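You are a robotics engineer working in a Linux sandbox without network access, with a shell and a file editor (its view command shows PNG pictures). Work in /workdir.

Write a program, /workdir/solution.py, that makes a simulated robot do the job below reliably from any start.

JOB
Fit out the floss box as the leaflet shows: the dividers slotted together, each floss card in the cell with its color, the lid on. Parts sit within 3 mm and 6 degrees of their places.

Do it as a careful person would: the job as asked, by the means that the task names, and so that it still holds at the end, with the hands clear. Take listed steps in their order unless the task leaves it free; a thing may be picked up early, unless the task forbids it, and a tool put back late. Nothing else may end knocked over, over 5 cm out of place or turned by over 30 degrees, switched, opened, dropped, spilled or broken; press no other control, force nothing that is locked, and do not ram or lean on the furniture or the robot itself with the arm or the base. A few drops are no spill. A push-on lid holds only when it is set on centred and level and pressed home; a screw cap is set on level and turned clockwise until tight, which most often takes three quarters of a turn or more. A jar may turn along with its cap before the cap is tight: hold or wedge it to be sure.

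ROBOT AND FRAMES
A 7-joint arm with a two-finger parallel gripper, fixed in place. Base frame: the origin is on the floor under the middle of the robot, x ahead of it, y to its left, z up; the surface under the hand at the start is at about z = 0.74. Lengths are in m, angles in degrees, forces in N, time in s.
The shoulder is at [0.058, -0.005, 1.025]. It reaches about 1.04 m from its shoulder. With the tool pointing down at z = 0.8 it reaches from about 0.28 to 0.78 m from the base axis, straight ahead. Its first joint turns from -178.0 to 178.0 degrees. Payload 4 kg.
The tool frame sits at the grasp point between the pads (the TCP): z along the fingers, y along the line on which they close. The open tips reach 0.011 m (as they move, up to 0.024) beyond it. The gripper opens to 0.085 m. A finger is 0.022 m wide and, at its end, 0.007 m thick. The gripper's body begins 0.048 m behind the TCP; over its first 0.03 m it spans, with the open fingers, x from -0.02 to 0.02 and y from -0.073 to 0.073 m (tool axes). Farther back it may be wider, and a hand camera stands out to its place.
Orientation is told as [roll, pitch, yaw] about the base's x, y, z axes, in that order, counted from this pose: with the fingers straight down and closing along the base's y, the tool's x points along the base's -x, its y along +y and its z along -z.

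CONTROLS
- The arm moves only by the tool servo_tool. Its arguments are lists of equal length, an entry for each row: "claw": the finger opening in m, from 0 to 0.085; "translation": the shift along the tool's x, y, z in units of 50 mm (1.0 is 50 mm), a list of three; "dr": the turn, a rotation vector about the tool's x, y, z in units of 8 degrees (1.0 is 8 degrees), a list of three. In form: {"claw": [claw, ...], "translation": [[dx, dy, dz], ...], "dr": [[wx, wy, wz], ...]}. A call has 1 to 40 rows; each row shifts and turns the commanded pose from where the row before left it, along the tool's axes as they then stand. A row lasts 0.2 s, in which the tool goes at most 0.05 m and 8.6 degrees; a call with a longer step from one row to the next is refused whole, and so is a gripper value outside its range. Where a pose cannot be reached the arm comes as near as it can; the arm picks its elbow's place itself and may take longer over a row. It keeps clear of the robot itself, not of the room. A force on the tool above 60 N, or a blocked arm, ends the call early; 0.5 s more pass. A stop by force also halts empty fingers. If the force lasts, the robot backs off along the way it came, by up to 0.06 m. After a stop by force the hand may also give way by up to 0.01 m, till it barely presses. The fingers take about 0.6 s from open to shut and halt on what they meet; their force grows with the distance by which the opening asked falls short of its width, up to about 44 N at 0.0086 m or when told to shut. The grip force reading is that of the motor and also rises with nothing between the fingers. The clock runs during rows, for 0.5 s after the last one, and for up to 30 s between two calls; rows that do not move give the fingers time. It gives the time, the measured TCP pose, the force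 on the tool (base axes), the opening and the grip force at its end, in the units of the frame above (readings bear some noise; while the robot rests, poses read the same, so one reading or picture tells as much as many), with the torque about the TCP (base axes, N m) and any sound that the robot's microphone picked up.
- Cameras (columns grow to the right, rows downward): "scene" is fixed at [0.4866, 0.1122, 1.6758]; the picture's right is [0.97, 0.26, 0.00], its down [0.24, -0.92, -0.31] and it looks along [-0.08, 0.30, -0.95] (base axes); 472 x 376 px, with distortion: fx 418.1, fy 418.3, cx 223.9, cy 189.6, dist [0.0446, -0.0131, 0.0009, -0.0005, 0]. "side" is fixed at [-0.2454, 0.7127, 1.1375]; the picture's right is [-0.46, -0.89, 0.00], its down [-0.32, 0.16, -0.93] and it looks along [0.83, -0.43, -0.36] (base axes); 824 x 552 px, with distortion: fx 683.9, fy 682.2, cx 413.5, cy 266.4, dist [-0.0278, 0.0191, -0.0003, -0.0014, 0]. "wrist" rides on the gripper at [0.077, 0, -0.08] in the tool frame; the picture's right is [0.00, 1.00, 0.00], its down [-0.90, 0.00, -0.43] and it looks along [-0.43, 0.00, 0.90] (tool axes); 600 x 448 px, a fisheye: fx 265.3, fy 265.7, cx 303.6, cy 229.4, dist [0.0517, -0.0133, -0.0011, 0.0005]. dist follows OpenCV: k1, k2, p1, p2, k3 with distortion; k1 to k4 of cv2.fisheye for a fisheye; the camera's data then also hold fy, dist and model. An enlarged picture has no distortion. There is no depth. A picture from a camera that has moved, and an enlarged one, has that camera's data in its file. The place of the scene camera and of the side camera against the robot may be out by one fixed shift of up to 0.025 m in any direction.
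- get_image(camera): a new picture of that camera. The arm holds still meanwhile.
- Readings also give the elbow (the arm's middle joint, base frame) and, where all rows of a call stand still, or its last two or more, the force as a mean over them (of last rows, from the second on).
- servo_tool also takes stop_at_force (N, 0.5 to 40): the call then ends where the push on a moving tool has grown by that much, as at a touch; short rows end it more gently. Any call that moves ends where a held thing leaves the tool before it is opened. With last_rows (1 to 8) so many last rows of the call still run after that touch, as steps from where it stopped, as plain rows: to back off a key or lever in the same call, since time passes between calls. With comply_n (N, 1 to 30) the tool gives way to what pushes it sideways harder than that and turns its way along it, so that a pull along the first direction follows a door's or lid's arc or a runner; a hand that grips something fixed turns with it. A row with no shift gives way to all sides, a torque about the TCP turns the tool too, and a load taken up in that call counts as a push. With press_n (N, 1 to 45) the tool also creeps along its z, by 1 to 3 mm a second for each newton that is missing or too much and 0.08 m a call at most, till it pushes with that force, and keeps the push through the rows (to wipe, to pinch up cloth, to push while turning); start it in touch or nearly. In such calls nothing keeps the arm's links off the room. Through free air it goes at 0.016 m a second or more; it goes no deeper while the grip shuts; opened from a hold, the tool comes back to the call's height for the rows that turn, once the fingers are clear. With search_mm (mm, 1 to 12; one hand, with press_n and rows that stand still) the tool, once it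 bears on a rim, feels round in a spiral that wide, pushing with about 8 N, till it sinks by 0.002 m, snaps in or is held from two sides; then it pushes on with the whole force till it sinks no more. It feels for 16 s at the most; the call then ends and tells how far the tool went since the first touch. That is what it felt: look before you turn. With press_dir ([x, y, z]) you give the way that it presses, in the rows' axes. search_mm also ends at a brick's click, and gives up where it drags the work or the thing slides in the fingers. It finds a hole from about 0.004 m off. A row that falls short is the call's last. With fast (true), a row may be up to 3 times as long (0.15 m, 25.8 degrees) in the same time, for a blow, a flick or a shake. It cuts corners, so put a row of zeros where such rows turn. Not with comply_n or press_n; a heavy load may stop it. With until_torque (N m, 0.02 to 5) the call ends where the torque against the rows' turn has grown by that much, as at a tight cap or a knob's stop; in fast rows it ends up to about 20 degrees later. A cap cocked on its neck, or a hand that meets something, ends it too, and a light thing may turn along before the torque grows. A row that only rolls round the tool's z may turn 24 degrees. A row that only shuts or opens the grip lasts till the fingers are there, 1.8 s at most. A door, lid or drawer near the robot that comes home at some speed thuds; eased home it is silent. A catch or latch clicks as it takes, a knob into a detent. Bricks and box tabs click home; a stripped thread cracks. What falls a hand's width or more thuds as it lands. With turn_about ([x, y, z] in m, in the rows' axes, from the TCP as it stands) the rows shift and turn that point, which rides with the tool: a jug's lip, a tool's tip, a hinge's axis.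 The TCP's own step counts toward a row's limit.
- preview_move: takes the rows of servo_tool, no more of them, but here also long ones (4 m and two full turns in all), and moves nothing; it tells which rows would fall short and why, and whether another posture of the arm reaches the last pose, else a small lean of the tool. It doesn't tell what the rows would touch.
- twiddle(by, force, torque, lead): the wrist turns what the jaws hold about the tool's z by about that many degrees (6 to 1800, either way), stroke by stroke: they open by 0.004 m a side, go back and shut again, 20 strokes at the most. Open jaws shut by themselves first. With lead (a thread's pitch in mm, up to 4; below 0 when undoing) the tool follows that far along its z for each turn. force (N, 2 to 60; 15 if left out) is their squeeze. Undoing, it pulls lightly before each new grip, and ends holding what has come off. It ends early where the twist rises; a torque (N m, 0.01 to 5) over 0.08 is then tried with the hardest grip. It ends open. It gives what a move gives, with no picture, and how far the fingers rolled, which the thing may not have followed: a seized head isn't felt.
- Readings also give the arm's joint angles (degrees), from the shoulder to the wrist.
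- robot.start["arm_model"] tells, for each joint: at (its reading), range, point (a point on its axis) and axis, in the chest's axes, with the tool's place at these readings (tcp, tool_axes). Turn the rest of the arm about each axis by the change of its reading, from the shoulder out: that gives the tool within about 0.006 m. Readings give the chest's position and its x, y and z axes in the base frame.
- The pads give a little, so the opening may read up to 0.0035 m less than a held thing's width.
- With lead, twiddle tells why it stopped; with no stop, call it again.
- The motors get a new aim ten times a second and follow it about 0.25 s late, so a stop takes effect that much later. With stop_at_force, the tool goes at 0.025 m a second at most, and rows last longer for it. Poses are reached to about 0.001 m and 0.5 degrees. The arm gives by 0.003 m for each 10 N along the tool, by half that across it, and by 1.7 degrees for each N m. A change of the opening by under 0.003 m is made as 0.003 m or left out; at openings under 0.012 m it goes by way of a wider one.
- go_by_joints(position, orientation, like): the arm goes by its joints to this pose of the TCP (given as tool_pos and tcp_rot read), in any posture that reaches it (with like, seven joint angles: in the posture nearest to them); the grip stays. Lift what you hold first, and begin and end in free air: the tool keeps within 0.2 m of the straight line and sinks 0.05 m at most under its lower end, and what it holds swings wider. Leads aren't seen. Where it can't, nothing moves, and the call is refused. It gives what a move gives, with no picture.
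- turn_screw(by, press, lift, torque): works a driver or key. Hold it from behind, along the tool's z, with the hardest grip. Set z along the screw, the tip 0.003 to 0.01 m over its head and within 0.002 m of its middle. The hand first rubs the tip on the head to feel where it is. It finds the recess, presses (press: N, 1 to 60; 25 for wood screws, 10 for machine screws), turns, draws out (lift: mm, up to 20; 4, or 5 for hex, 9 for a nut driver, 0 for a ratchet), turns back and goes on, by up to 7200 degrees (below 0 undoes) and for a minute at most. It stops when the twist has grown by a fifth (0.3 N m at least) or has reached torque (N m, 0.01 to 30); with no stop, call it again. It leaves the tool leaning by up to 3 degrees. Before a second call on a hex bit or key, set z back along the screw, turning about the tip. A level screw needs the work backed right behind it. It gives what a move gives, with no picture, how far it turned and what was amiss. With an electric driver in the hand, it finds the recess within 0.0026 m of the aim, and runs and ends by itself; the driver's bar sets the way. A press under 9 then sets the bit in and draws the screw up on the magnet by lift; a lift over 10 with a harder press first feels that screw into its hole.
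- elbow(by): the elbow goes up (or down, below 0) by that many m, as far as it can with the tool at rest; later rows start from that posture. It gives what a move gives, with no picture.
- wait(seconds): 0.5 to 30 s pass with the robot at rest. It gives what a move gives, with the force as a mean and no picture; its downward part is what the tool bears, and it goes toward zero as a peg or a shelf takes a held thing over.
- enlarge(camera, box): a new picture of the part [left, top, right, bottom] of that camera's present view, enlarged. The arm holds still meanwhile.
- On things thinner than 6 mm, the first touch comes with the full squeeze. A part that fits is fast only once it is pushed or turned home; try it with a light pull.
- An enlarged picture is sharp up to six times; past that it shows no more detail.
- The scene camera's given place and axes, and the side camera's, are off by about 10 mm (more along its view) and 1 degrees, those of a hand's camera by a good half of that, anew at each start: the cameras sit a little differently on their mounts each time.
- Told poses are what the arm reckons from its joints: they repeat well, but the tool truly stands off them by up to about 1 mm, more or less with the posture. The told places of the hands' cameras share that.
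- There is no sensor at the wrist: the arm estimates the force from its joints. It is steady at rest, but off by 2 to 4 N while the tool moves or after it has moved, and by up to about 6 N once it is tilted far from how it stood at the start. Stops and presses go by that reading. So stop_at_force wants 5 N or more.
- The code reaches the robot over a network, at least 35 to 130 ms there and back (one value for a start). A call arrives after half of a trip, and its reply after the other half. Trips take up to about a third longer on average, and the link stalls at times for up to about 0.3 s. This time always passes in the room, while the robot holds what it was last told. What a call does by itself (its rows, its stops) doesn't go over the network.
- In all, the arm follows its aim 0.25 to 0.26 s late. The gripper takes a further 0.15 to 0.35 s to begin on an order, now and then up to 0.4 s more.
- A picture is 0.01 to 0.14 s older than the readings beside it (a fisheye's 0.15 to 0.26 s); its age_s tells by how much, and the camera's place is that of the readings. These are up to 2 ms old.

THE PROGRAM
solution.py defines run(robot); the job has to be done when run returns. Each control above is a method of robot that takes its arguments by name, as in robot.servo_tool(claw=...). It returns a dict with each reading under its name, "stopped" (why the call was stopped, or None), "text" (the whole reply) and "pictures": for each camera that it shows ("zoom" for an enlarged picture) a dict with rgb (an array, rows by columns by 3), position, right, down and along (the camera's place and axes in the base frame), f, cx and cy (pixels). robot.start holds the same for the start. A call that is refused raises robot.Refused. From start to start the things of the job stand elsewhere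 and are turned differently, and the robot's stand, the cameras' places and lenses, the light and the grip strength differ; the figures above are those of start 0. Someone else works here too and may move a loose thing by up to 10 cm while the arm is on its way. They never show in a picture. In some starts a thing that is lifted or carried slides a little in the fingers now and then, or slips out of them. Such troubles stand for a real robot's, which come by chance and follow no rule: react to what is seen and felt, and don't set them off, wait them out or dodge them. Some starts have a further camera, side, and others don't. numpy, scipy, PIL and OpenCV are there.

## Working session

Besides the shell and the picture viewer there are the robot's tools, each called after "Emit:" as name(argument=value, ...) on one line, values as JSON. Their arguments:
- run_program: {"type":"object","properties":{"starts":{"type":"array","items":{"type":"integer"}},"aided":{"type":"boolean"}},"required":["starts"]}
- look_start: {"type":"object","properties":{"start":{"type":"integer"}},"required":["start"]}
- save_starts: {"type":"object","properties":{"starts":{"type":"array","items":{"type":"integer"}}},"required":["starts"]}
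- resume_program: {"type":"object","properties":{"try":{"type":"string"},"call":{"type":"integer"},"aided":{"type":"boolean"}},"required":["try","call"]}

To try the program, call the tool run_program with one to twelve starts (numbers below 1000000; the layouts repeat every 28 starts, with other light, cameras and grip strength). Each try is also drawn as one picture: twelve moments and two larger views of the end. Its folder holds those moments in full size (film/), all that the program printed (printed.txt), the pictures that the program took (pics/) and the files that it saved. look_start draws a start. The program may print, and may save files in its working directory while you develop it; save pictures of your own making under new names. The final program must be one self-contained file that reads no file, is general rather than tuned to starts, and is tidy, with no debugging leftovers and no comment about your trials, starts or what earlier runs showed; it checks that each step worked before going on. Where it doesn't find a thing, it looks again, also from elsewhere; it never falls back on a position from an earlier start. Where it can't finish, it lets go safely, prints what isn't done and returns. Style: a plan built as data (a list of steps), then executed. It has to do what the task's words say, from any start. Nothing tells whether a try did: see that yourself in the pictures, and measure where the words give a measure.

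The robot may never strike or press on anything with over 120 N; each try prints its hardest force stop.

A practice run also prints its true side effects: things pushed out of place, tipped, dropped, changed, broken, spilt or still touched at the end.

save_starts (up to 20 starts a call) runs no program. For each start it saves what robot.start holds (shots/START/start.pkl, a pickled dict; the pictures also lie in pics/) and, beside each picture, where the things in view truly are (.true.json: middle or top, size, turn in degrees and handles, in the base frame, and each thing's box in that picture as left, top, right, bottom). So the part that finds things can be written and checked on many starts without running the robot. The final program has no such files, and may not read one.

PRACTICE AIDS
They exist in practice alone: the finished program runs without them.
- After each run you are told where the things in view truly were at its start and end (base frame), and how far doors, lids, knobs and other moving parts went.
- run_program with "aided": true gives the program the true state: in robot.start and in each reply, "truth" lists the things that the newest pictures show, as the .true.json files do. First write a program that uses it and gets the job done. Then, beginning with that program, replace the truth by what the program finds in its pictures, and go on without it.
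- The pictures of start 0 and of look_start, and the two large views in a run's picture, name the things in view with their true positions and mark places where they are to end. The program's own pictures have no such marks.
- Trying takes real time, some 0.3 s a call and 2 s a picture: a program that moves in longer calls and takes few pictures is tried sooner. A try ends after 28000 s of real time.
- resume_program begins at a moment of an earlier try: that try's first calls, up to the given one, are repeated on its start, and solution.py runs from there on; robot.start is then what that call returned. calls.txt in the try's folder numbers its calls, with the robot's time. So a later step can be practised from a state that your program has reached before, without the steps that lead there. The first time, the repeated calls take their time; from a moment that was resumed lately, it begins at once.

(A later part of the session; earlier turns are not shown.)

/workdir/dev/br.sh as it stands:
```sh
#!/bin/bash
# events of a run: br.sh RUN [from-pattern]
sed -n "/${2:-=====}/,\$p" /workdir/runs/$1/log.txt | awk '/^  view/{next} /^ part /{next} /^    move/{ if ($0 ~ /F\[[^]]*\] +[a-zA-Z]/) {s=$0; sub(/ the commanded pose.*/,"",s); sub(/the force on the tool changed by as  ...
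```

View /workdir/runs/060_start44/film.png

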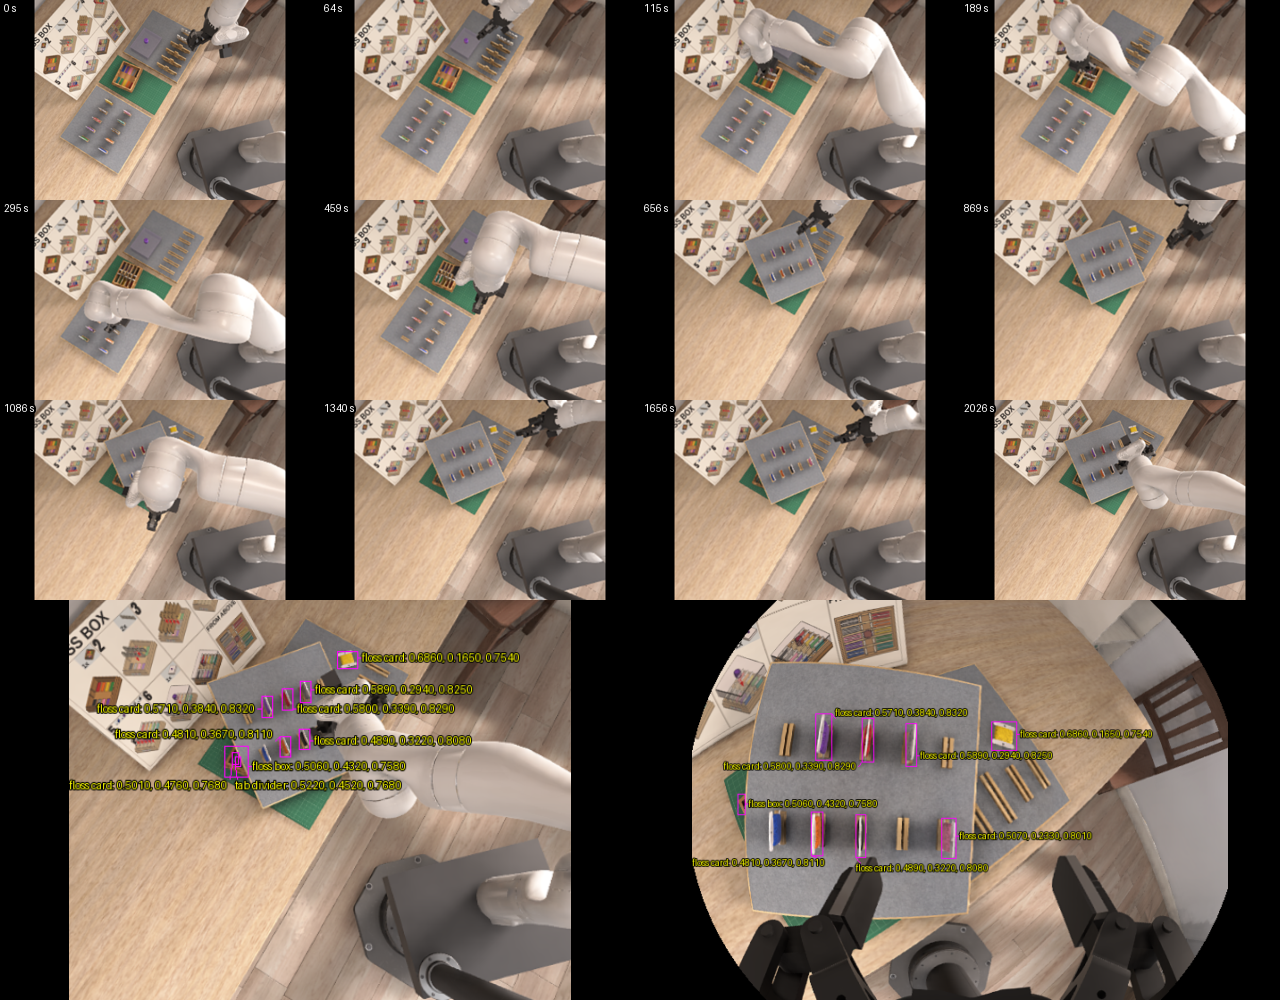

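```bash
cd /workdir && grep -A5 "take yellow card w1.5 lean 13" runs/060_start44/log.txt | cut -c1-150; dev/br.sh 060_start41 | grep -vE "^===|^ (felt|box )|tipped|TILT|lid hold|UNWIND|move c1[0-9] |make_room" | sed 's/\([0-9]\.[0-9][0-9]\/[0-9.]*\*\? \)\{2,4\}//' | cut -c1-150 | tail -n +38; grep -h -B1 "slipped out" runs/0{47,52,57,59,60}*/log.txt | grep move | sed 's/.*move //; s/j\[.*stopped//; s/the held.*//' | cut -c1-130
```

```text
 take yellow card w1.5 lean 13 cost 0 claw 16 scoop False
 UNWIND [-14.0, 49.6, -57.3, 97.4, 10.5, 38.7, 18.7]
    move c286 t541.2 [470.9 328.7 937.2] [34.4  6.1  0.  14.2] e[-0.1 -0.7 -0.1] w85.2 j[-60  95   8  44  18] F[0.4, -0.8, -0.9]  
    move c287 t543.2 [ 471.   329.3 1040. ] [-0.  -0.2 -0.  14. ] e[-0.  -0.1  0. ] w85.2 j[-42  65  24  86  -2] F[-0.7, 1.8, -2.5]  
    move c289 t548.2 [399.6 530.6 832.1] [13.4 -1.9  0.  -5.6] e[ 0.5  1.  -0.4] w16.0 j[-16  78   8  43  -9] F[-0.7, 2.7, -1.5]  
    move c290 t550.0 [400.4 535.  811.8] [13.4 -1.9  0.  -5.8] e[0.6 0.3 0.8] w16.0 j[-15  78   9  41  -9] F[0.6, 2.2, 0.1]  
 lid [759.9 324.4 751.9] y132.1 t0.0 0.5330584645271301
 shelves tab divider call 261
 push tab divider call 261
 search tab divider 3 v84 at [622.2 367. ] 1.26 0.54/0.71* [616.9 384.9 752.4] y-162.5 t90.7 ERR[-0.5  0.8  0.2] ty-88.0 tt90
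 move c276 t648.3 [ 713.4  249.1 1008. ] [ 6.6 -2.5  0.   7.4] e[ -0.8   0.5 -32. ] w85.0 j[-30   4  24 106   7] F[0.6, 2.5, 0.0] it fell short 
 lid [760.  324.3 752. ] y132.2 t0.0 0.5510267019271851
 shelves tab divider call 279
 push tab divider call 279
 search tab divider 3 v89 at [628.6 347.5] 1.25 0.54/0.70* [622.9 365.8 752.1] y-162.6 t90.4 ERR[-0.5  0.6 -0. ] ty-89.0 tt90
 lid [760.  324.3 751.9] y132.2 t0.0 0.5197872519493103
 shelves tab divider call 294
 push tab divider call 294
 search tab divider 3 v94 at [619.9 376.7] 1.27 0.55/0.72* [613.9 395.5 751.9] y-162.9 t90.5 ERR[-0.6  0.3 -0.3] ty-88.0 tt90
 lid [760.8 323.5 750.9] y132.0 t0.0 0.595035970211029
 shelves tab divider call 309
 push tab divider call 309
 search tab divider 3 v99 at [616.9 386.6] 1.26 0.54/0.74* [610.5 407.1 752.3] y-163.6 t90.5 ERR[-0.1  0.9  0.1] ty-82.0 tt90
 lid [759.9 324.3 751.8] y132.1 t0.0 0.5354707837104797
 shelves tab divider call 324
 push tab divider call 324
 search tab divider 3 v104 at [624.3 391.5] 1.26 0.53/0.75* [618.6 409.3 752. ] y-163.9 t90.4 ERR[-0.1  1.1 -0.2] ty-86.0 tt90
 lid [760.2 324.1 751.3] y132.2 t0.0 0.5202298760414124
 shelves tab divider call 339
 push tab divider call 339
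 search tab divider 3 v109 at [621.  399.6] 1.31 0.55/0.78* [615.9 417.9 752.2] y-164.3 t90.6 ERR[ 0.1  0.7 -0. ] ty-81.0 tt90
 move c354 t839.4 [ 713.5  248.7 1009.4] [ 6.4 -2.7  0.   7.6] e[ -1.5  -0.1 -30.6] w85.0 j[-31   4  25 106   7] F[0.0, 2.9, -0.4] it fell short 
 lid [759.8 324.5 751.7] y132.2 t0.0 0.5209051370620728
 shelves tab divider call 357
 push tab divider call 357
 search tab divider 3 v114 at [623.9 390.4] 1.26 0.53/0.74* [618.5 408.  752. ] y-164.9 t90.4 ERR[-0.6  0.7 -0.2] ty-84.0 tt90
 lid [760.8 323.4 750.1] y131.8 t0.0 0.4543999433517456
 shelves tab divider call 372
 push tab divider call 372
 search tab divider 3 v119 at [641.9 395.1] 1.33 0.56/0.79* [636.  412.2 752. ] y-165.9 t90.9 ERR[-0.4  0.8 -0.3] ty-92.0 tt90
 lid [760.9 323.3 751.1] y132.1 t0.0 0.5570691823959351
 shelves tab divider call 387
 push tab divider call 387
 search tab divider 3 v124 at [659.9 399. ] 1.31 0.54/0.82* [655.5 417.3 752.9] y-165.8 t90.9 ERR[0.1 0.9 0.6] ty-90.0 tt90
 lid [761.  323.5 750.8] y132.1 t0.0 0.5725520253181458
 shelves tab divider call 402
 push tab divider call 402
 search tab divider 3 v129 at [655.4 417.7] 1.30 0.53/0.82* [650.8 438.  752.9] y-166.5 t90.8 ERR[0.1 0.5 0.6] ty-91.0 tt90
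 lid [761.  323.3 750.7] y132.1 t0.0 0.5475817322731018
 shelves tab divider call 417
 push tab divider call 417
TROUBLE the tab divider slipped out
FAILED tab dividers the tab divider slipped out
END cpu 344
c166 t270.4 [390.8 420.9 827.6] [-0.2  0.1  0.   0. ] e[ 0.1  0.3 -1.1] w0.0  in row 14: 
c446 t780.5 [283.6 638.8 857. ] [  4.4  -4.1   0.  -24.6] e[-133.4  268.7    1.3] w0.0  in row 5: 
c713 t1330.1 [466.8 415.4 861.2] [-0.1  0.1  0.  -0.4] e[-108.2  114.6   30.7] w0.0  in row 4: 
c833 t1552.9 [416.4 441.9 861.8] [ 14.2 -13.8   0.   -5.5] e[170.7 -31.3  30.2] w0.0  in row 4: 
c866 t1605.4 [245.6 473.8 831.7] [18.8 -7.3  0.  -0.1] e[-0.3  0.  -0.1] w0.0  in row 13: 
c1589 t2961.8 [534.8 399.5 837.8] [-0.  -0.3 -0.   0.9] e[ 56.3  -6.  -17.1] w0.0  in row 5: 
c1662 t3103.3 [481.  403.6 859.1] [-0.1 -0.2 -0.   1.5] e[-129.8   10.5   31.6] w0.0  in row 4: 
c184 t299.3 [387.7 500.1 854.8] [  0.4  -0.1   0.  -10.8] e[-196.6   60.     2.2] w0.0  in row 4: 
c127 t222.2 [557.7 326.4 840. ] [ 0.  -0.4  0.  17.3] e[ 23.2 -40.1  -7.2] w0.0  in row 7: 
c1016 t1817.4 [511.5 419.8 858.6] [-0.  -0.2 -0.  10.9] e[153.7 -36.7  32.1] w0.0  in row 4: 
c3566 t6445.3 [637.  396.2 844.4] [ -16.6  -42.2   -0.  -149.8] e[ 60.3  16.9 -11. ] w0.0  in row 5: 
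c3671 t6656.2 [423.6 517.6 852.9] [-0.1 -0.2 -0.   0.5] e[-86.6 172.2  -1. ] w0.0  in row 4: 
c3684 t6687.5 [444.2 475.1 854. ] [-0.3 -0.2 -0.   4.8] e[-66.2 129.5   0.1] w0.0  in row 5: 
c4249 t7804.7 [423.  518.5 853. ] [-0.3 -0.2 -0.   0.5] e[-85.8 173.8  -0.9] w0.0  in row 4: 
c4545 t8345.9 [504.6 353.1 856.1] [ 0.2  0.1  0.  14. ] e[  82.6 -167.9   29.6] w0.0  in row 4: 
c5072 t9444.0 [577.7 348.4 857.2] [-0.   0.3  0.  13.5] e[-94.1  79.9  30.7] w0.0  in row 4: 
c5493 t10209.6 [624.4 383.8 855.2] [-18.7 -40.1  -0.   26.2] e[120.7  68.5   0. ] w0.0  in row 5: 
c5596 t10426.1 [508.6 319.2 857.6] [-0.3 -0.2 -0.  15.6] e[-219.1  107.5   31.1] w0.0  in row 4: 
c60 t114.3 [570.5 130.1 834.1] [ 0.6  0.1  0.  37.3] e[ 178.6 -277.5   14.9] w0.0  in row 5: 
c355 t567.5 [271.3 465.4 852. ] [ -0.1   0.1   0.  -21.1] e[-103.8   75.3   -2.5] w0.0  in row 4: 
c466 t737.7 [556.9 337.5 859. ] [ 0.3 -0.   0.   3.8] e[158.4 -76.3  -0.6] w0.0  in row 5: 
c306 t455.7 [527.7 459.9 855.4] [ 0.4 -0.1  0.   2.6] e[-20.5   9.6   1.3] w0.0  in row 11: 
c464 t695.3 [444.5 561.1 853.6] [  0.1   0.    0.  -10.1] e[-59.9 158.4  -0.5] w0.0  in row 4: 
c82 t141.8 [517.1 334.5 833.5] [ 0.2 -0.1  0.   5.6] e[  42.9 -101.9   -0.3] w0.0  in row 5: 
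c165 t287.0 [471.9 421.9 847.7] [-0.4  0.3  0.   0.1] e[-1.2 -0.  -1.3] w0.0  in row 13: 
c571 t1148.5 [540.8 449.3 861.8] [-2.8  3.   0.   0.1] e[-181.7  199.5   30.8] w0.0  in row 4: 
c179 t296.8 [428.8 446.2 854.3] [  0.    0.1   0.  -14.3] e[-198.   147.3    1.5] w0.0  in row 5: 
c201 t347.8 [420.7 454.6 855.5] [  3.    2.9   0.  -10.2] e[-206.2  155.7    2.7] w0.0  in row 4: 
c303 t513.2 [374.7 361.6 855.1] [ 0.1  0.1  0.  -4.5] e[-203.3  110.3    0.8] w0.0  in row 4: 
c124 t214.8 [418.6 436.7 847.4] [-0.2  0.1  0.   9.1] e[-0.1  0.3 -0.1] w0.0  in row 11: 
c127 t219.7 [529.5 456.9 848. ] [ -0.3  -0.   -0.  -84.3] e[ 0.  -2.5 -1.1] w0.0  in row 20: 
c173 t325.6 [568.8 442.  849. ] [ -2.2  -5.   -0.  -60.7] e[ 41.4 -18.8  -0.8] w0.0  in row 14: 
c421 t1009.2 [615.3 409.7 774.3] [  -0.1    0.1    0.  -113.9] e[ 0.4 -0.3  0.2] w0.0 j[  -4   39    4   72 -115] F[0.5, 1.2, 1.2]
c238 t370.9 [383.1 390.5 855.2] [-0.3  0.1  0.  -6. ] e[-168.1   84.4    0.8] w0.0  in row 6: 
c319 t503.2 [576.3 283.4 813.6] [-0.   0.1  0.  17.7] e[-0.3  0.6  0.9] w0.0 j[-11  72  10  58  12] F[-0.8, -1.0, -0.6]  
c393 t591.0 [282.2 453.9 855.6] [ -0.1   0.    0.  -19.7] e[-262.8  230.1    1.2] w0.0  in row 4: 
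c225 t366.2 [407.8 533.1 855. ] [ -0.    0.    0.  -17.8] e[-71.2  79.4   0.5] w0.0  in row 4: 
c296 t567.1 [705.4 191.3 807.3] [-0.3 -0.3 -0.   0.2] e[ 4.4  0.3 10.2] w0.0  in row 15: the force on the tool changed by as much 
```

```bash
cd /workdir; wc -l src/*.py; cat src/e_job.py
```

```text
  296 src/a_base.py
  210 src/b_shapes.py
  339 src/c_fit.py
  368 src/d_bench.py
  531 src/e_job.py
   25 src/f_plan.py
 1769 total


# ---------------------------------------------------------------- ways to take hold

LEANS = (0, 6, -6, 12, -12, 20, -20)
STEEPEST = 50


class Grasp:
    """The hand enters at one pose, open by one of claws, and shuts at another; the thing then has the pose hold in it.

    The fingertips may rest on something by graze.
    """

    def __init__(self, cost, tool, hold, width, claws, entry=None, graze=0.0):
        self.cost, self.tool, self.hold, self.width, self.claws, self.graze = cost, tool, hold, width, claws, graze
        self.entry = tool if entry is None else entry
        self.claw = claws[0]


def lowest(shape, frame):
    return carry(frame, shape.corners)[:, 2].min()


def face_grasps(shape, frame, holds):
    """Grips by the faces at an edge. The hand may stand more upright than the part, which the fingers then raise."""
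    foot = lowest(shape, frame)
    for twin, (rank, (x, z, direction, depth)), lean, less in itertools.product(
            shape.twins, enumerate(holds), LEANS, (0, 1.5, 3)):
        edge = pose((x, 0, z), (0, direction + lean, 0)) @ DOWN
        into = pose((0, 0, depth - less - 8 * abs(np.sin(np.radians(lean))) - tip_of(shape.thick)))
        aligned, cost, hold = frame @ twin @ edge, 8 * rank + abs(lean) + 4 * less ** 2, inv(edge @ into)
        slope = np.degrees(np.arctan2(aligned[2, 1], -aligned[2, 2]))
        side = np.sign(slope)
        if abs(slope) <= STEEPEST:
            yield Grasp(cost, aligned @ into, hold, shape.thick, (16, 12, shape.thick + 5))
        elif abs(slope) < 105 and not less:
            scoop = aligned @ pose(turn=(slope - side * STEEPEST, 0, 0)) @ pose((0, 3 * side, 2.5))
            yield Grasp(cost + 30, scoop @ into, hold, shape.thick, (shape.thick + 15,), graze=1.2)
        if 3 < abs(slope) < 25:
            upright, height = aligned @ pose(turn=(slope, 0, 0)), aligned[2, 3] - foot
            stood = upright @ pose((0, 0.75 * height * np.tan(np.radians(slope)), height - height / np.cos(np.radians(slope))))
            for aside in (0, 1.5, 3, 4.5):
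                entry = upright @ pose((0, side * aside, 0)) @ into
                yield Grasp(cost + aside, stood @ into, hold, shape.thick, (16, 13, 10, 8), entry, graze=less / 3)


def top_grasps(shape, frame):
    return face_grasps(shape, frame, shape.holds)


def pinch_grasps(shape, frame):
    """Grips across a part from over one of its faces."""
    for twin, (rank, (x, z, direction, width)), turn, lean, less in itertools.product(
            shape.twins[:2], enumerate(shape.pinches), (0, 180), (0, 12, -12, 25, -25), (-1.5, 0)):
        lift = less + 11 * abs(np.sin(np.radians(lean)))
        grip = (pose((x, lift - shape.high[1], z), (-90, 0, 0)) @ level(0, 0, 0, direction + turn) @
                pose(turn=(0, lean, 0)) @ DOWN @ pose((0, 0, -tip_of(width))))
        low_ends = carry(grip, np.array([(-6 * np.sign(lean), side * (width / 2 - 2), tip_of(width)) for side in (1, -1)]))
        if not lean or max(shape.room(np.eye(4), end[None] * (1, 0, 1)) for end in low_ends) < 0.5:
            claws = (width + 16, width + 11, width + 7, width + 4)
            yield Grasp(8 * rank + abs(lean) + 10 * less, frame @ twin @ grip, inv(grip), width, claws, graze=2.8)


def pushes(shape, frame):
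    """Ways to push a part by an edge with shut fingers: (cost, the tool's first pose, level direction)."""
    skin = carry(frame, shape.skin)
    for axis, sign, turn, aside, deeper in itertools.product(
            (0, 1, 2), (1, -1), (0, 90, 180, 270), (0, 5, -5, 12, -12), (2, 0, -1.5)):
        if abs(frame[2, axis]) < 0.75:
            track = level(*carry(frame, shape.middle[None])[0], np.degrees(np.arctan2(*sign * frame[1::-1, axis])))
            along, across = (7, 11) if turn % 180 else (11, 7)
            points = carry(inv(track), skin)
            points = points[abs(points[:, 1] - aside) < across]
            rear = points[points[:, 0] < points[:, 0].min(initial=0) + 1.5]
            for tips in {rear[:, 2].min(), max(rear[:, 2].min(), rear[:, 2].max() - 4)} if len(rear) else ():
                tool = track @ level(rear[0, 0] - along - 4, aside, tips - deeper + tip_of(0), turn) @ DOWN
                for skew in (0, 25, -25):
                    yield 3 * abs(aside) - 5 * deeper + abs(skew), tool, (track @ level(0, 0, 0, skew))[:3, 0]


def misfit(thing, seat):
    """How far a thing's middle is from its place, and by how much it is turned."""
    middle = pose(thing.shape.middle)
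    misses = [inv(seat @ middle) @ thing.pose @ twin @ middle for twin in thing.shape.twins]
    return norm(misses[0][:3, 3]), min(norm(turn_of(miss)) for miss in misses)


# ---------------------------------------------------------------- the work

FUSS, PATIENCE = 1600, 2500  # seconds after which leaning cards are left as they are, and the work as well


class Job(Bench):
    def within_reach(self, tool):
        return (180 - tilt_of(tool) < STEEPEST + 6 and self.arm.twist(tool) < 150 and
                self.arm.reaches(tool) and self.arm.reaches(raised(tool, 55)))

    def room(self, tool, claw, cloud):
        """How far the hand stays from the points and from the table."""
        hand = hand_shape(claw)
        return min(hand.room(tool, cloud), lowest(hand, tool) - self.box.pose[2, 3] + TABLE_UNDER_FLOOR)

    def choose(self, thing, grasps, without=None, suits=bool):
        """The cheapest grasp that the arm reaches and that suits, the roomier the better; misses vary the choice."""
        others, own = self.cloud(thing.middle, 130, thing, without), carry(thing.pose, thing.shape.skin)
        grasps = [grasp for grasp in grasps if self.within_reach(grasp.tool)]
        for grasp, luck in zip(grasps, np.random.default_rng(thing.missed).random(len(grasps))):
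            grasp.cost += self.arm.twist(grasp.tool) / 30 + 12 * min(thing.missed, 2) * luck
        best = None
        for grasp in sorted(grasps, key=lambda grasp: grasp.cost):
            if best and best.cost <= grasp.cost:
                break
            entry, tool = (frame @ pose((0, 0, -grasp.graze)) for frame in (grasp.entry, grasp.tool))
            if self.room(tool, grasp.width, others) > 0.3:
                room, grasp.claw = max((min(self.room(entry, claw, others), self.room(tool, claw, others),
                                            self.room(grasp.entry, claw, own), 2.2), claw) for claw in grasp.claws)
                grasp.cost += 20 * (2.2 - room)
                if room > 0.3 and not (best and best.cost <= grasp.cost) and suits(grasp):
                    best = grasp
        return best

    def touch(self, goal):
        """Go gently to a pose; meeting something just short of it will do."""
        self.arm.move(goal, step=5, stop_at_force=8, rest=1)
        if norm((self.arm.tool - goal)[:3, 3]) > 2.8:
            raise Trouble("something is in the fingers' way")

    def take(self, thing, grasp):
        thing.missed += 1
        self.travel(grasp.entry @ pose((0, 0, -22)), gap=5, claw=grasp.claw)
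        self.touch(grasp.entry)
        if grasp.entry is not grasp.tool:
            self.move(grasp.tool, step=3, rest=1)
        aside = (inv(self.arm.tool) @ grasp.tool)[0, 3]
        width = self.arm.grip(0)
        if not max(0.7, grasp.width - 5) < width < grasp.width + 6:
            thing.astray = True
            raise Trouble(f"the fingers missed the {thing.name}")
        self.held, self.hold, thing.missed = thing, pose((aside, 0, 0)) @ grasp.hold, 0
        self.check_hold()

    def let_go(self, by=4.0):
        """Open a little and draw the fingers straight back."""
        if self.held:
            self.held.pose = self.arm.tool @ self.hold
        self.held = None
        self.arm.grip(self.arm.width + by)
        self.arm.move(self.arm.aim @ pose((0, 0, -16)), step=4, rest=0)

    def has_tipped(self, card):
        """Look between the open fingers, whether the card leans on one of them."""
        upright = level(*card.middle - (0, 0, CARD.height / 2), np.degrees(np.arctan2(*card.pose[1::-1, 0])))
        frames = grid(upright, (0, 6, 0), 0.2, [level(0, 0, 0, yaw) for yaw in range(-6, 7)])
        best = frames[flange_contrast(frames, self.eye.zoom(card.middle, 30), card.colours[1]).argmax()]
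        ends = carry(inv(self.arm.tool) @ best, np.array([(x, 0, CARD.height) for x in (-11, 11)]))[:, 1]
        return abs(ends).max() > self.arm.width / 2 - 2.25

    def let_stand(self, place):
        """Let go of a card. It may rock and tip against a finger; then it is gripped, hung straight and let go anew."""
        card, self.held = self.held, None
        card.pose, top = place, carry(place, CARD.middle[None])[0, 2] + CARD.height / 2
        above = lowest(hand_shape(8), self.arm.aim) - top
        tool = self.roomy(raised(self.arm.aim, -6 - above), 8, card)
        self.arm.grip(8)
        self.arm.move(tool, step=1.5, rest=4)
        for _ in range(8 if lowest(hand_shape(8), tool) < top - 3.5 else 0):
            if not self.has_tipped(card):
                break
            caught = self.arm.grip(0) > 0.7
            if caught:
                self.arm.move(raised(tool, 2), tool, step=1.5, rest=1)
            self.arm.move(claw=8, rest=6)
            if not caught:
                break
        self.arm.move(self.arm.aim @ pose((0, 0, -8)), step=2, rest=0)

    def measure_hold(self):
        """See how the held part sits in the fingers; it may have slid."""
        self.check_hold()
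        part = self.held
        view = self.eye.zoom(part.middle, 12 + part.shape.high[0])
        shape, along, turn = (HELD_CARD, 1, 6) if part.shape is CARD else (part.shape, 3, 8)
        for spread in ((along, 0.6, 4, 0.5, turn, 0.5), (8, 0.6, 10, 0.5, 25, 0.5)):
            frame, quality = fit(shape, part.pose, [view], spread, self.screens(part), rounds=5)
            if quality > 0.6:
                part.pose, self.hold = frame, inv(self.arm.tool) @ frame
                return
        raise Trouble(f"the {part.name} sits askew in the fingers")

    def roomy(self, tool, claw, *without):
        """The tool's pose raised a little, and so far that the fingers can open."""
        cloud = self.cloud(tool[:3, 3], 90, *without)
        return raised(tool, next((h for h in np.arange(0.8, 8, 0.2) if self.room(raised(tool, h), claw, cloud) > 0.8), 8))

    def lower(self, place):
        """Lower the held thing to a place, as far as the fingers have room; tells whether it got there."""
        tool = self.roomy(place @ inv(self.hold), max(11, self.arm.width + 4))
        for height, step in ((3, 4), (0, 1)):
            stop = self.arm.move(raised(tool, height), step=step, stop_at_force=7, rest=1)
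            self.check_hold()
            if stop and self.held.shape is not CARD:  # a card's slanted corner only eases the box aside
                break
        return self.arm.tool[2, 3] < tool[2, 3] + 1.5

    def ease_in(self, seat):
        """Work a strip into its grooves in small loops; tells whether neither end stayed on the rim and turned it."""
        loops = [seat @ level(1.8 * size * np.cos(k), 1.2 * size * np.sin(k), BOX.high[2] - 0.3 - k / 9) @ inv(self.hold)
                 for k, size in enumerate(np.sin(np.linspace(0, np.pi, 30)))]
        before = self.hold
        self.move(raised(loops[0], 2.5), step=4, rest=0)
        self.arm.move(*loops, step=2, stop_at_force=9, rest=1)
        self.measure_hold()
        return norm(turn_of(inv(before) @ self.hold)) < 2

    def sink(self, seat):
        """Lower a part into its seat, or else set it level: lifted while wedged, it would take the box along."""
        if self.lower(seat):
            return True
        self.measure_hold()
        height = (self.held.middle - seat[:3, 3] - self.held.shape.middle)[2]
        self.arm.move(raised(seat, height + 2) @ inv(self.hold), step=2, stop_at_force=12, rest=1)
        return False

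    def handy(self, shape, place, hold, lift):
        """Of the poses that look the same, the one that suits the wrist best."""
        return min((place @ twin for twin in shape.twins[:2]), key=lambda frame:
                   self.arm.twist(frame @ inv(hold)) + 360 * (not self.arm.reaches(raised(frame @ inv(hold), lift))))

    def bring(self, thing, measure):
        """Hold the thing just over its seat, lined up by what the camera sees there; gives the seat's pose."""
        for _ in range(4):
            lift = self.cloud(self.box.middle, 70)[:, 2].max() + 6 - (self.box.pose @ thing.seat)[2, 3]
            seat = self.handy(thing.shape, self.box.pose @ thing.seat, self.hold, lift)
            self.travel(raised(seat, lift) @ inv(self.hold), gap=5)
            before = self.box.pose
            if self.check_box(self.eye.zoom(self.box.middle, 85)):
                measure()
                seat = self.box.pose @ inv(before) @ seat
                self.move(raised(seat, lift) @ inv(self.hold), step=10, rest=1)
                return seat
        raise Trouble("the box does not stay in its place")

    # ---- what can be done with a part in the hand

    def insert(self, part):
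        """Put it in its seat; one that is nearly there already is only set straight."""
        shift, turn = misfit(part, self.box.pose @ part.seat)
        seat = min((self.box.pose @ part.seat @ twin for twin in part.shape.twins),
                   key=lambda frame: norm(turn_of(inv(frame) @ part.pose)))
        if not (shift < (4 if part.shape is CARD else 16) and turn < 15 and self.sink(seat)):
            for _ in range(3):
                seat = self.bring(part, self.measure_hold)
                if (part.shape is CARD or self.ease_in(seat)) and self.sink(seat):
                    break
            else:
                raise Trouble(f"the {part.name} does not go in")
        self.let_stand(seat) if part.shape is CARD else self.let_go()
        part.pose = seat

    def shelves(self, part):
        """Places on the lid where a part's upper edge stands out so that a finger gets under it, best first."""
        shape, cloud, options = part.shape, self.cloud(self.lid.middle, 150, part), []
        inset = shape.height - min(13, 0.44 * shape.height)
        for (k, half), along in itertools.product(enumerate(LID.high[[1, 0, 1, 0]]), (0, 18, -18)):
            place = self.lid.pose @ level(0, 0, 33, 90 * k) @ pose((along, half - inset, shape.high[1]), (-90, 0, 0))
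            grasp = self.choose(Thing(part.name, shape, place), top_grasps(shape, place), without=part)
            if grasp and shape.room(raised(place, 3), cloud) > 1:
                options.append((-grasp.cost - abs(along), place))
        return [place @ twin for _, place in apart(options, -1) for twin in shape.twins]

    def put_down(self, thing):
        """Put it on a free stretch of felt. Held from above it is pressed upright, else laid as flat as the hand allows."""
        spots = np.vstack([grid(tray.pose, (*(tray.shape.high[:2] - 50), 0), 10, [np.eye(4)])[:, :3, 3] for tray in self.trays])
        free = cdist(spots[:, :2], points_of(self.things(), self.box.middle, 600)[::7, :2]).min(1)
        order = np.argsort(norm(spots - self.arm.tool[:3, 3], axis=1) / 20 + norm(spots[:, :2], axis=1) / 20 - np.minimum(free, 70))
        upright = tilt_of(DOWN @ self.hold) < 35
        attitudes = ([level(0, 0, 0, yaw_of(DOWN @ self.hold)) @ inv(self.hold)] if upright else
                     [pose(turn=(roll, 0, 0)) @ DOWN for roll in ((STEEPEST, -STEEPEST) if self.arm.width < 10 else (0,))])
        for spot, turn, attitude in itertools.product(spots[order], (0, 45, -45, 90, -90), attitudes):
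            tool = level(0, 0, 0, self.arm.easy_yaw(spot) + turn) @ attitude
            tool[:3, 3] += spot - carry(tool @ self.hold, thing.shape.middle[None])[0]
            tool = raised(tool, spot[2] - lowest(thing.shape, tool @ self.hold))
            cloud = self.cloud(spot, 160)
            if (self.within_reach(tool) and self.room(raised(tool, 5), self.arm.width + 10, cloud) > 3 and
                    thing.shape.room(raised(tool @ self.hold, 5), cloud) > 3):
                self.travel(raised(tool, 18))
                self.arm.move(raised(tool, -12), step=2, stop_at_force=12 if thing.shape in (COMB, DIVIDER) else 7, rest=1)
                self.check_hold()
                self.let_stand(tool @ self.hold) if upright and thing.shape is CARD else self.let_go(10)
                thing.pose, thing.astray = tool @ self.hold, not upright
                return
        raise Trouble(f"there is no room to put the {thing.name} down")

    # ---- ways to get a part nearer to its seat; each tells whether it could be tried

    def by_top(self, part):
        """Take it by its upper edge. The camera cannot tell how a long part sits that the fingers have raised."""
        def reaches_seat(grasp):
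            seat = self.handy(part.shape, self.box.pose @ part.seat, grasp.hold, 45)
            return self.arm.reaches(raised(seat, 45) @ inv(grasp.hold))

        grasps = functools.partial(top_grasps, part.shape, part.pose)
        grasp = self.choose(part, grasps())
        if grasp and not reaches_seat(grasp):
            grasp = self.choose(part, grasps(), suits=reaches_seat) or grasp
        if grasp:
            standing = part.pose[2, 2] > 0.95 or part.shape is CARD
            self.take(part, grasp)
            self.insert(part) if standing else self.put_down(part)
        return grasp

    def by_pinch(self, part):
        """Take it across where it lies flat, and lay it on the lid with its upper edge standing out."""
        if not self.choose(part, pinch_grasps(part.shape, part.pose)):
            return None
        self.find_lid()
        shelves, cloud = self.shelves(part), self.cloud(self.lid.middle, 200, part)

        def shelf(grasp):
            return [place for place in shelves for tool in [place @ inv(grasp.hold)]
                    if self.within_reach(tool) and self.room(raised(tool, 4), grasp.width + 8, cloud) > 1.5]

        grasp = self.choose(part, pinch_grasps(part.shape, part.pose), suits=shelf)
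        if grasp:
            place = shelf(grasp)[0]
            self.take(part, grasp)
            self.travel(raised(place, 15) @ inv(self.hold))
            self.lower(place)
            self.let_go(8)
        return grasp

    def by_other_edge(self, part):
        grasp = self.choose(part, face_grasps(part.shape, part.pose, part.shape.spare_holds))
        if grasp:
            self.take(part, grasp)
            self.put_down(part)
        return grasp

    def push(self, part):
        """Push a part that the fingers cannot get at to where they can, or at least elsewhere."""
        shape, cloud, own = part.shape, self.cloud(part.middle, 260, part), carry(part.pose, part.shape.skin)
        snug = min(0.5, shape.room(raised(part.pose, 1.5), cloud)) - 1
        luck, options, ends = np.random.default_rng(part.pushed).random, [], {}
        for cost, tool, way in pushes(shape, part.pose):
            if not self.within_reach(tool) or self.room(tool, 0, own) < 1 or self.room(raised(tool, 0.7), 0, cloud) < 0.2:
                continue
            for length in (10, 20, 30, *range(45, 190, 15)):
                end, last = pose(length * way) @ part.pose, pose((length + 4) * way) @ tool
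                if (shape.room(raised(end, 1.5), cloud) < snug or self.room(raised(last, 0.7), 0, cloud) < 0.2 or
                        not self.arm.reaches(last) or self.inland(part.middle + length * way) < 10):
                    break
                key = (length, *np.round(way, 3))
                if key not in ends:
                    ends[key] = self.choose(Thing(part.name, shape, end), pinch_grasps(shape, end), without=part)
                worth = ends[key].cost + length / 2 if ends[key] else 300 + abs(length - 30)
                options.append((cost + worth + 30 * min(part.pushed, 3) * luck(), tool, last, end))
        part.missed, part.pushed = 0, part.pushed + 1
        if not options:
            return False
        _, tool, last, end = min(options, key=lambda option: option[0])
        self.travel(raised(tool, 15), claw=0)
        self.touch(tool)
        part.astray = True
        self.arm.move(last, step=5, stop_at_force=10, rest=1)
        part.pose = pose(self.arm.tool[:3, 3] - last[:3, 3]) @ end
        self.arm.move(pose((tool - last)[:3, 3] * 2 / norm((tool - last)[:3, 3])) @ self.arm.aim, rest=0)
        return True

    def tip_over(self, card):
        """Where no finger gets between a leaning card and the next, draw its top the other way under the shut fingers."""
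        seat = self.handy(CARD, self.box.pose @ card.seat, DOWN, 60)
        _, aside, height = max(carry(inv(seat) @ card.pose, np.array([(0, 0, 0), (0, 0, CARD.height)])), key=lambda p: p[2])
        tool = seat @ level(0, aside - 4 * np.sign(aside), height + tip_of(0)) @ DOWN
        self.travel(raised(tool, 8), gap=5, claw=0)
        self.arm.move(raised(tool, -1.5), step=1, stop_at_force=8, rest=1)
        end = self.arm.aim @ pose((0, -aside - 2 * np.sign(aside), 0))
        self.arm.move(end, raised(end, 6), step=1.5, rest=0)
        return True

    def make_room(self, part):
        """Take a part of its kind that stands in the way out of the box; it goes back in when the box is looked over."""
        own = KDTree(carry(part.pose, part.shape.skin))
        near = [(own.query(carry(other.pose, other.shape.skin))[0].min(), k) for k, other in enumerate(self.parts)
                if other is not part and other.shape is part.shape and self.by_seat(other)]
        for other in (self.parts[k] for distance, k in sorted(near) if distance < (5 if part.shape is CARD else 18)):
            self.locate(other)
            grasp = self.choose(other, top_grasps(other.shape, other.pose))
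            if grasp:
                self.take(other, grasp)
                self.put_down(other)
                part.astray = True
                return True
        return False

    # ---- the steps

    def sits(self, thing):
        """Whether a thing is in its seat, with a margin for what the camera can tell. Only a card can lean far there."""
        shift, turn = misfit(thing, self.box.pose @ thing.seat)
        return shift < 2.3 and turn < (4.8 if thing.shape is CARD else 7)

    def leans(self, part):
        """Whether a part is a card that is down in its cell, but not straight."""
        shift, turn = misfit(part, self.box.pose @ part.seat)
        return part.shape is CARD and shift < 4.5 and turn < 26 and not self.sits(part)

    def persist(self, action, tries):
        """Repeat an action till it tells that all is well; gives the number of tries before that one."""
        trouble = "it does not stay in its place"
        for tried in range(tries):
            if self.arm.reading["time"] > PATIENCE:
                raise Trouble("it takes too long")
            try:
                if action(tried):
                    return tried
            except (Trouble, self.arm.robot.Refused) as setback:
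                trouble = setback
                self.free_hand()
        raise Trouble(trouble)

    def free_hand(self):
        """Put down what is held; else open the fingers and draw them back."""
        try:
            if self.held:
                return self.put_down(self.held)
        except Trouble as trouble:
            print(f"Letting go: {trouble}.")
        self.let_go(8)

    def settle(self, part):
        """Work a part into its seat from however it stands or lies; tells whether it was there already."""

        def attempt(tried):
            self.locate(part)
            if self.sits(part) or self.leans(part) and (tried > 6 or self.arm.reading["time"] > FUSS):
                return True
            ways = ([self.by_top, self.tip_over] if self.leans(part) else
                    [self.by_top, self.by_pinch, self.by_other_edge, self.make_room, self.push])
            if not any(way(part) for way in (ways if part.missed < 3 else ways[::-1])):
                raise Trouble(f"there is no room to take the {part.name}")
            return False

        return self.persist(attempt, 20) == 0

    def survey(self):
        self.persist(self.measure_box, 4)
        self.persist(self.find_kit, 4)

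    def fit_in(self, seats):
        """Fill the seats, each with the nearest free part of its name; the far seats first, to carry nothing over the rest."""
        def free(name):
            return [part for part in self.parts if part.name == name and part.seat is None]

        source = np.mean([part.middle for name, _ in seats for part in free(name)], 0) - self.box.middle
        for name, seat in sorted(seats, key=lambda entry: source @ (self.box.pose @ entry[1])[:3, 3]):
            part = min(free(name), key=lambda part: norm(part.middle - self.box.middle))
            part.seat = seat
            self.settle(part)
        self.look_over(part.shape)

    def look_over(self, *shapes):
        """Go through the parts of those shapes in the box till none of them needs setting straight."""
        for _ in range(8):
            if all([self.settle(part) for part in self.parts if part.seat is not None and part.shape in shapes]):
                return

    def knob_grasps(self):
        """Grips on the knob, the better the less they turn the wrist both here and over the box."""
        for yaw, lean in itertools.product(range(0, 360, 15), (0, 6, 12, 18, -6, -12, -18)):
            grip = level(0, 0, 40, yaw) @ pose(turn=(0, lean, 0)) @ DOWN @ pose((0, 0, -tip_of(19)))
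            seat = self.handy(LID, self.box.pose @ LID_SEAT, inv(grip), 40)
            yield Grasp(abs(lean) + self.arm.twist(seat @ grip) / 40, self.lid.pose @ grip, inv(grip), 19, (36,))

    def take_lid(self):
        grasp = self.choose(self.lid, self.knob_grasps())
        if not grasp:
            raise Trouble("the lid's knob is out of reach")
        self.take(self.lid, grasp)

    def measure_lid(self):
        """See how the lid hangs in the fingers. Its tilt cannot be told, so one that has slid needs a fresh grip."""
        frame, quality = fit(LID, self.lid.pose, [self.eye.zoom(self.lid.middle, 90)], (3, 3, 2, 0.4, 0.4, 15),
                             rounds=5, tries=1500)
        slide = inv(self.lid.pose) @ frame
        if quality < 0.45 or norm(slide[:2, 3]) > 2.5 or norm(turn_of(slide)) > 4:
            raise Trouble("the lid has slid in the fingers")
        self.lid.pose, self.hold = frame, inv(self.arm.tool) @ frame

    def press_lid(self):
        """Lower the lid over the rim and press it home."""
        home = self.bring(self.lid, self.measure_lid) @ inv(self.hold)
        self.move(raised(home, 13), step=6)
        self.move(raised(home, 12), step=1)
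        if not self.arm.move(raised(home, 3), step=1, stop_at_force=7, rest=1):
            self.arm.move(raised(home, -12), step=1, stop_at_force=14, rest=1)
        self.check_hold()
        if self.arm.tool[2, 3] > home[2, 3] + 2.5:
            raise Trouble("the lid does not go on")
        self.let_go(14)

    def tipped_cards(self):
        return [part for part in self.parts if part.shape is CARD and self.look_in_box(part) and not self.sits(part)]

    def close_box(self):
        """Put the lid on. It comes off again if it sits askew, or if a card is seen to have tipped under it."""
        self.lid.seat, tries = LID_SEAT, 16

        def attempt(tried):
            self.find_lid()
            if not self.in_box(self.lid):
                self.look_over(COMB, DIVIDER, *[CARD] * bool(tried))
                self.take_lid()
                self.press_lid()
                return False
            seen = self.lid.pose
            if self.check_box(self.glance(LID, seen)):
                self.lid.pose = seen
            if self.sits(self.lid) and (not self.tipped_cards() or tried > tries - 4 or self.arm.reading["time"] > FUSS):
                return True
            self.take_lid()
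            self.put_down(self.lid)
            return False

        self.persist(attempt, tries)
        crooked = [part.name for part in self.parts if not self.sits(part)]
        if crooked:
            raise Trouble(f"not straight in the closed box: {', '.join(crooked)}")

    def stand_clear(self):
        self.arm.move(raised(self.arm.aim, max(0, TABLE + 200 - self.arm.aim[2, 3])))
```

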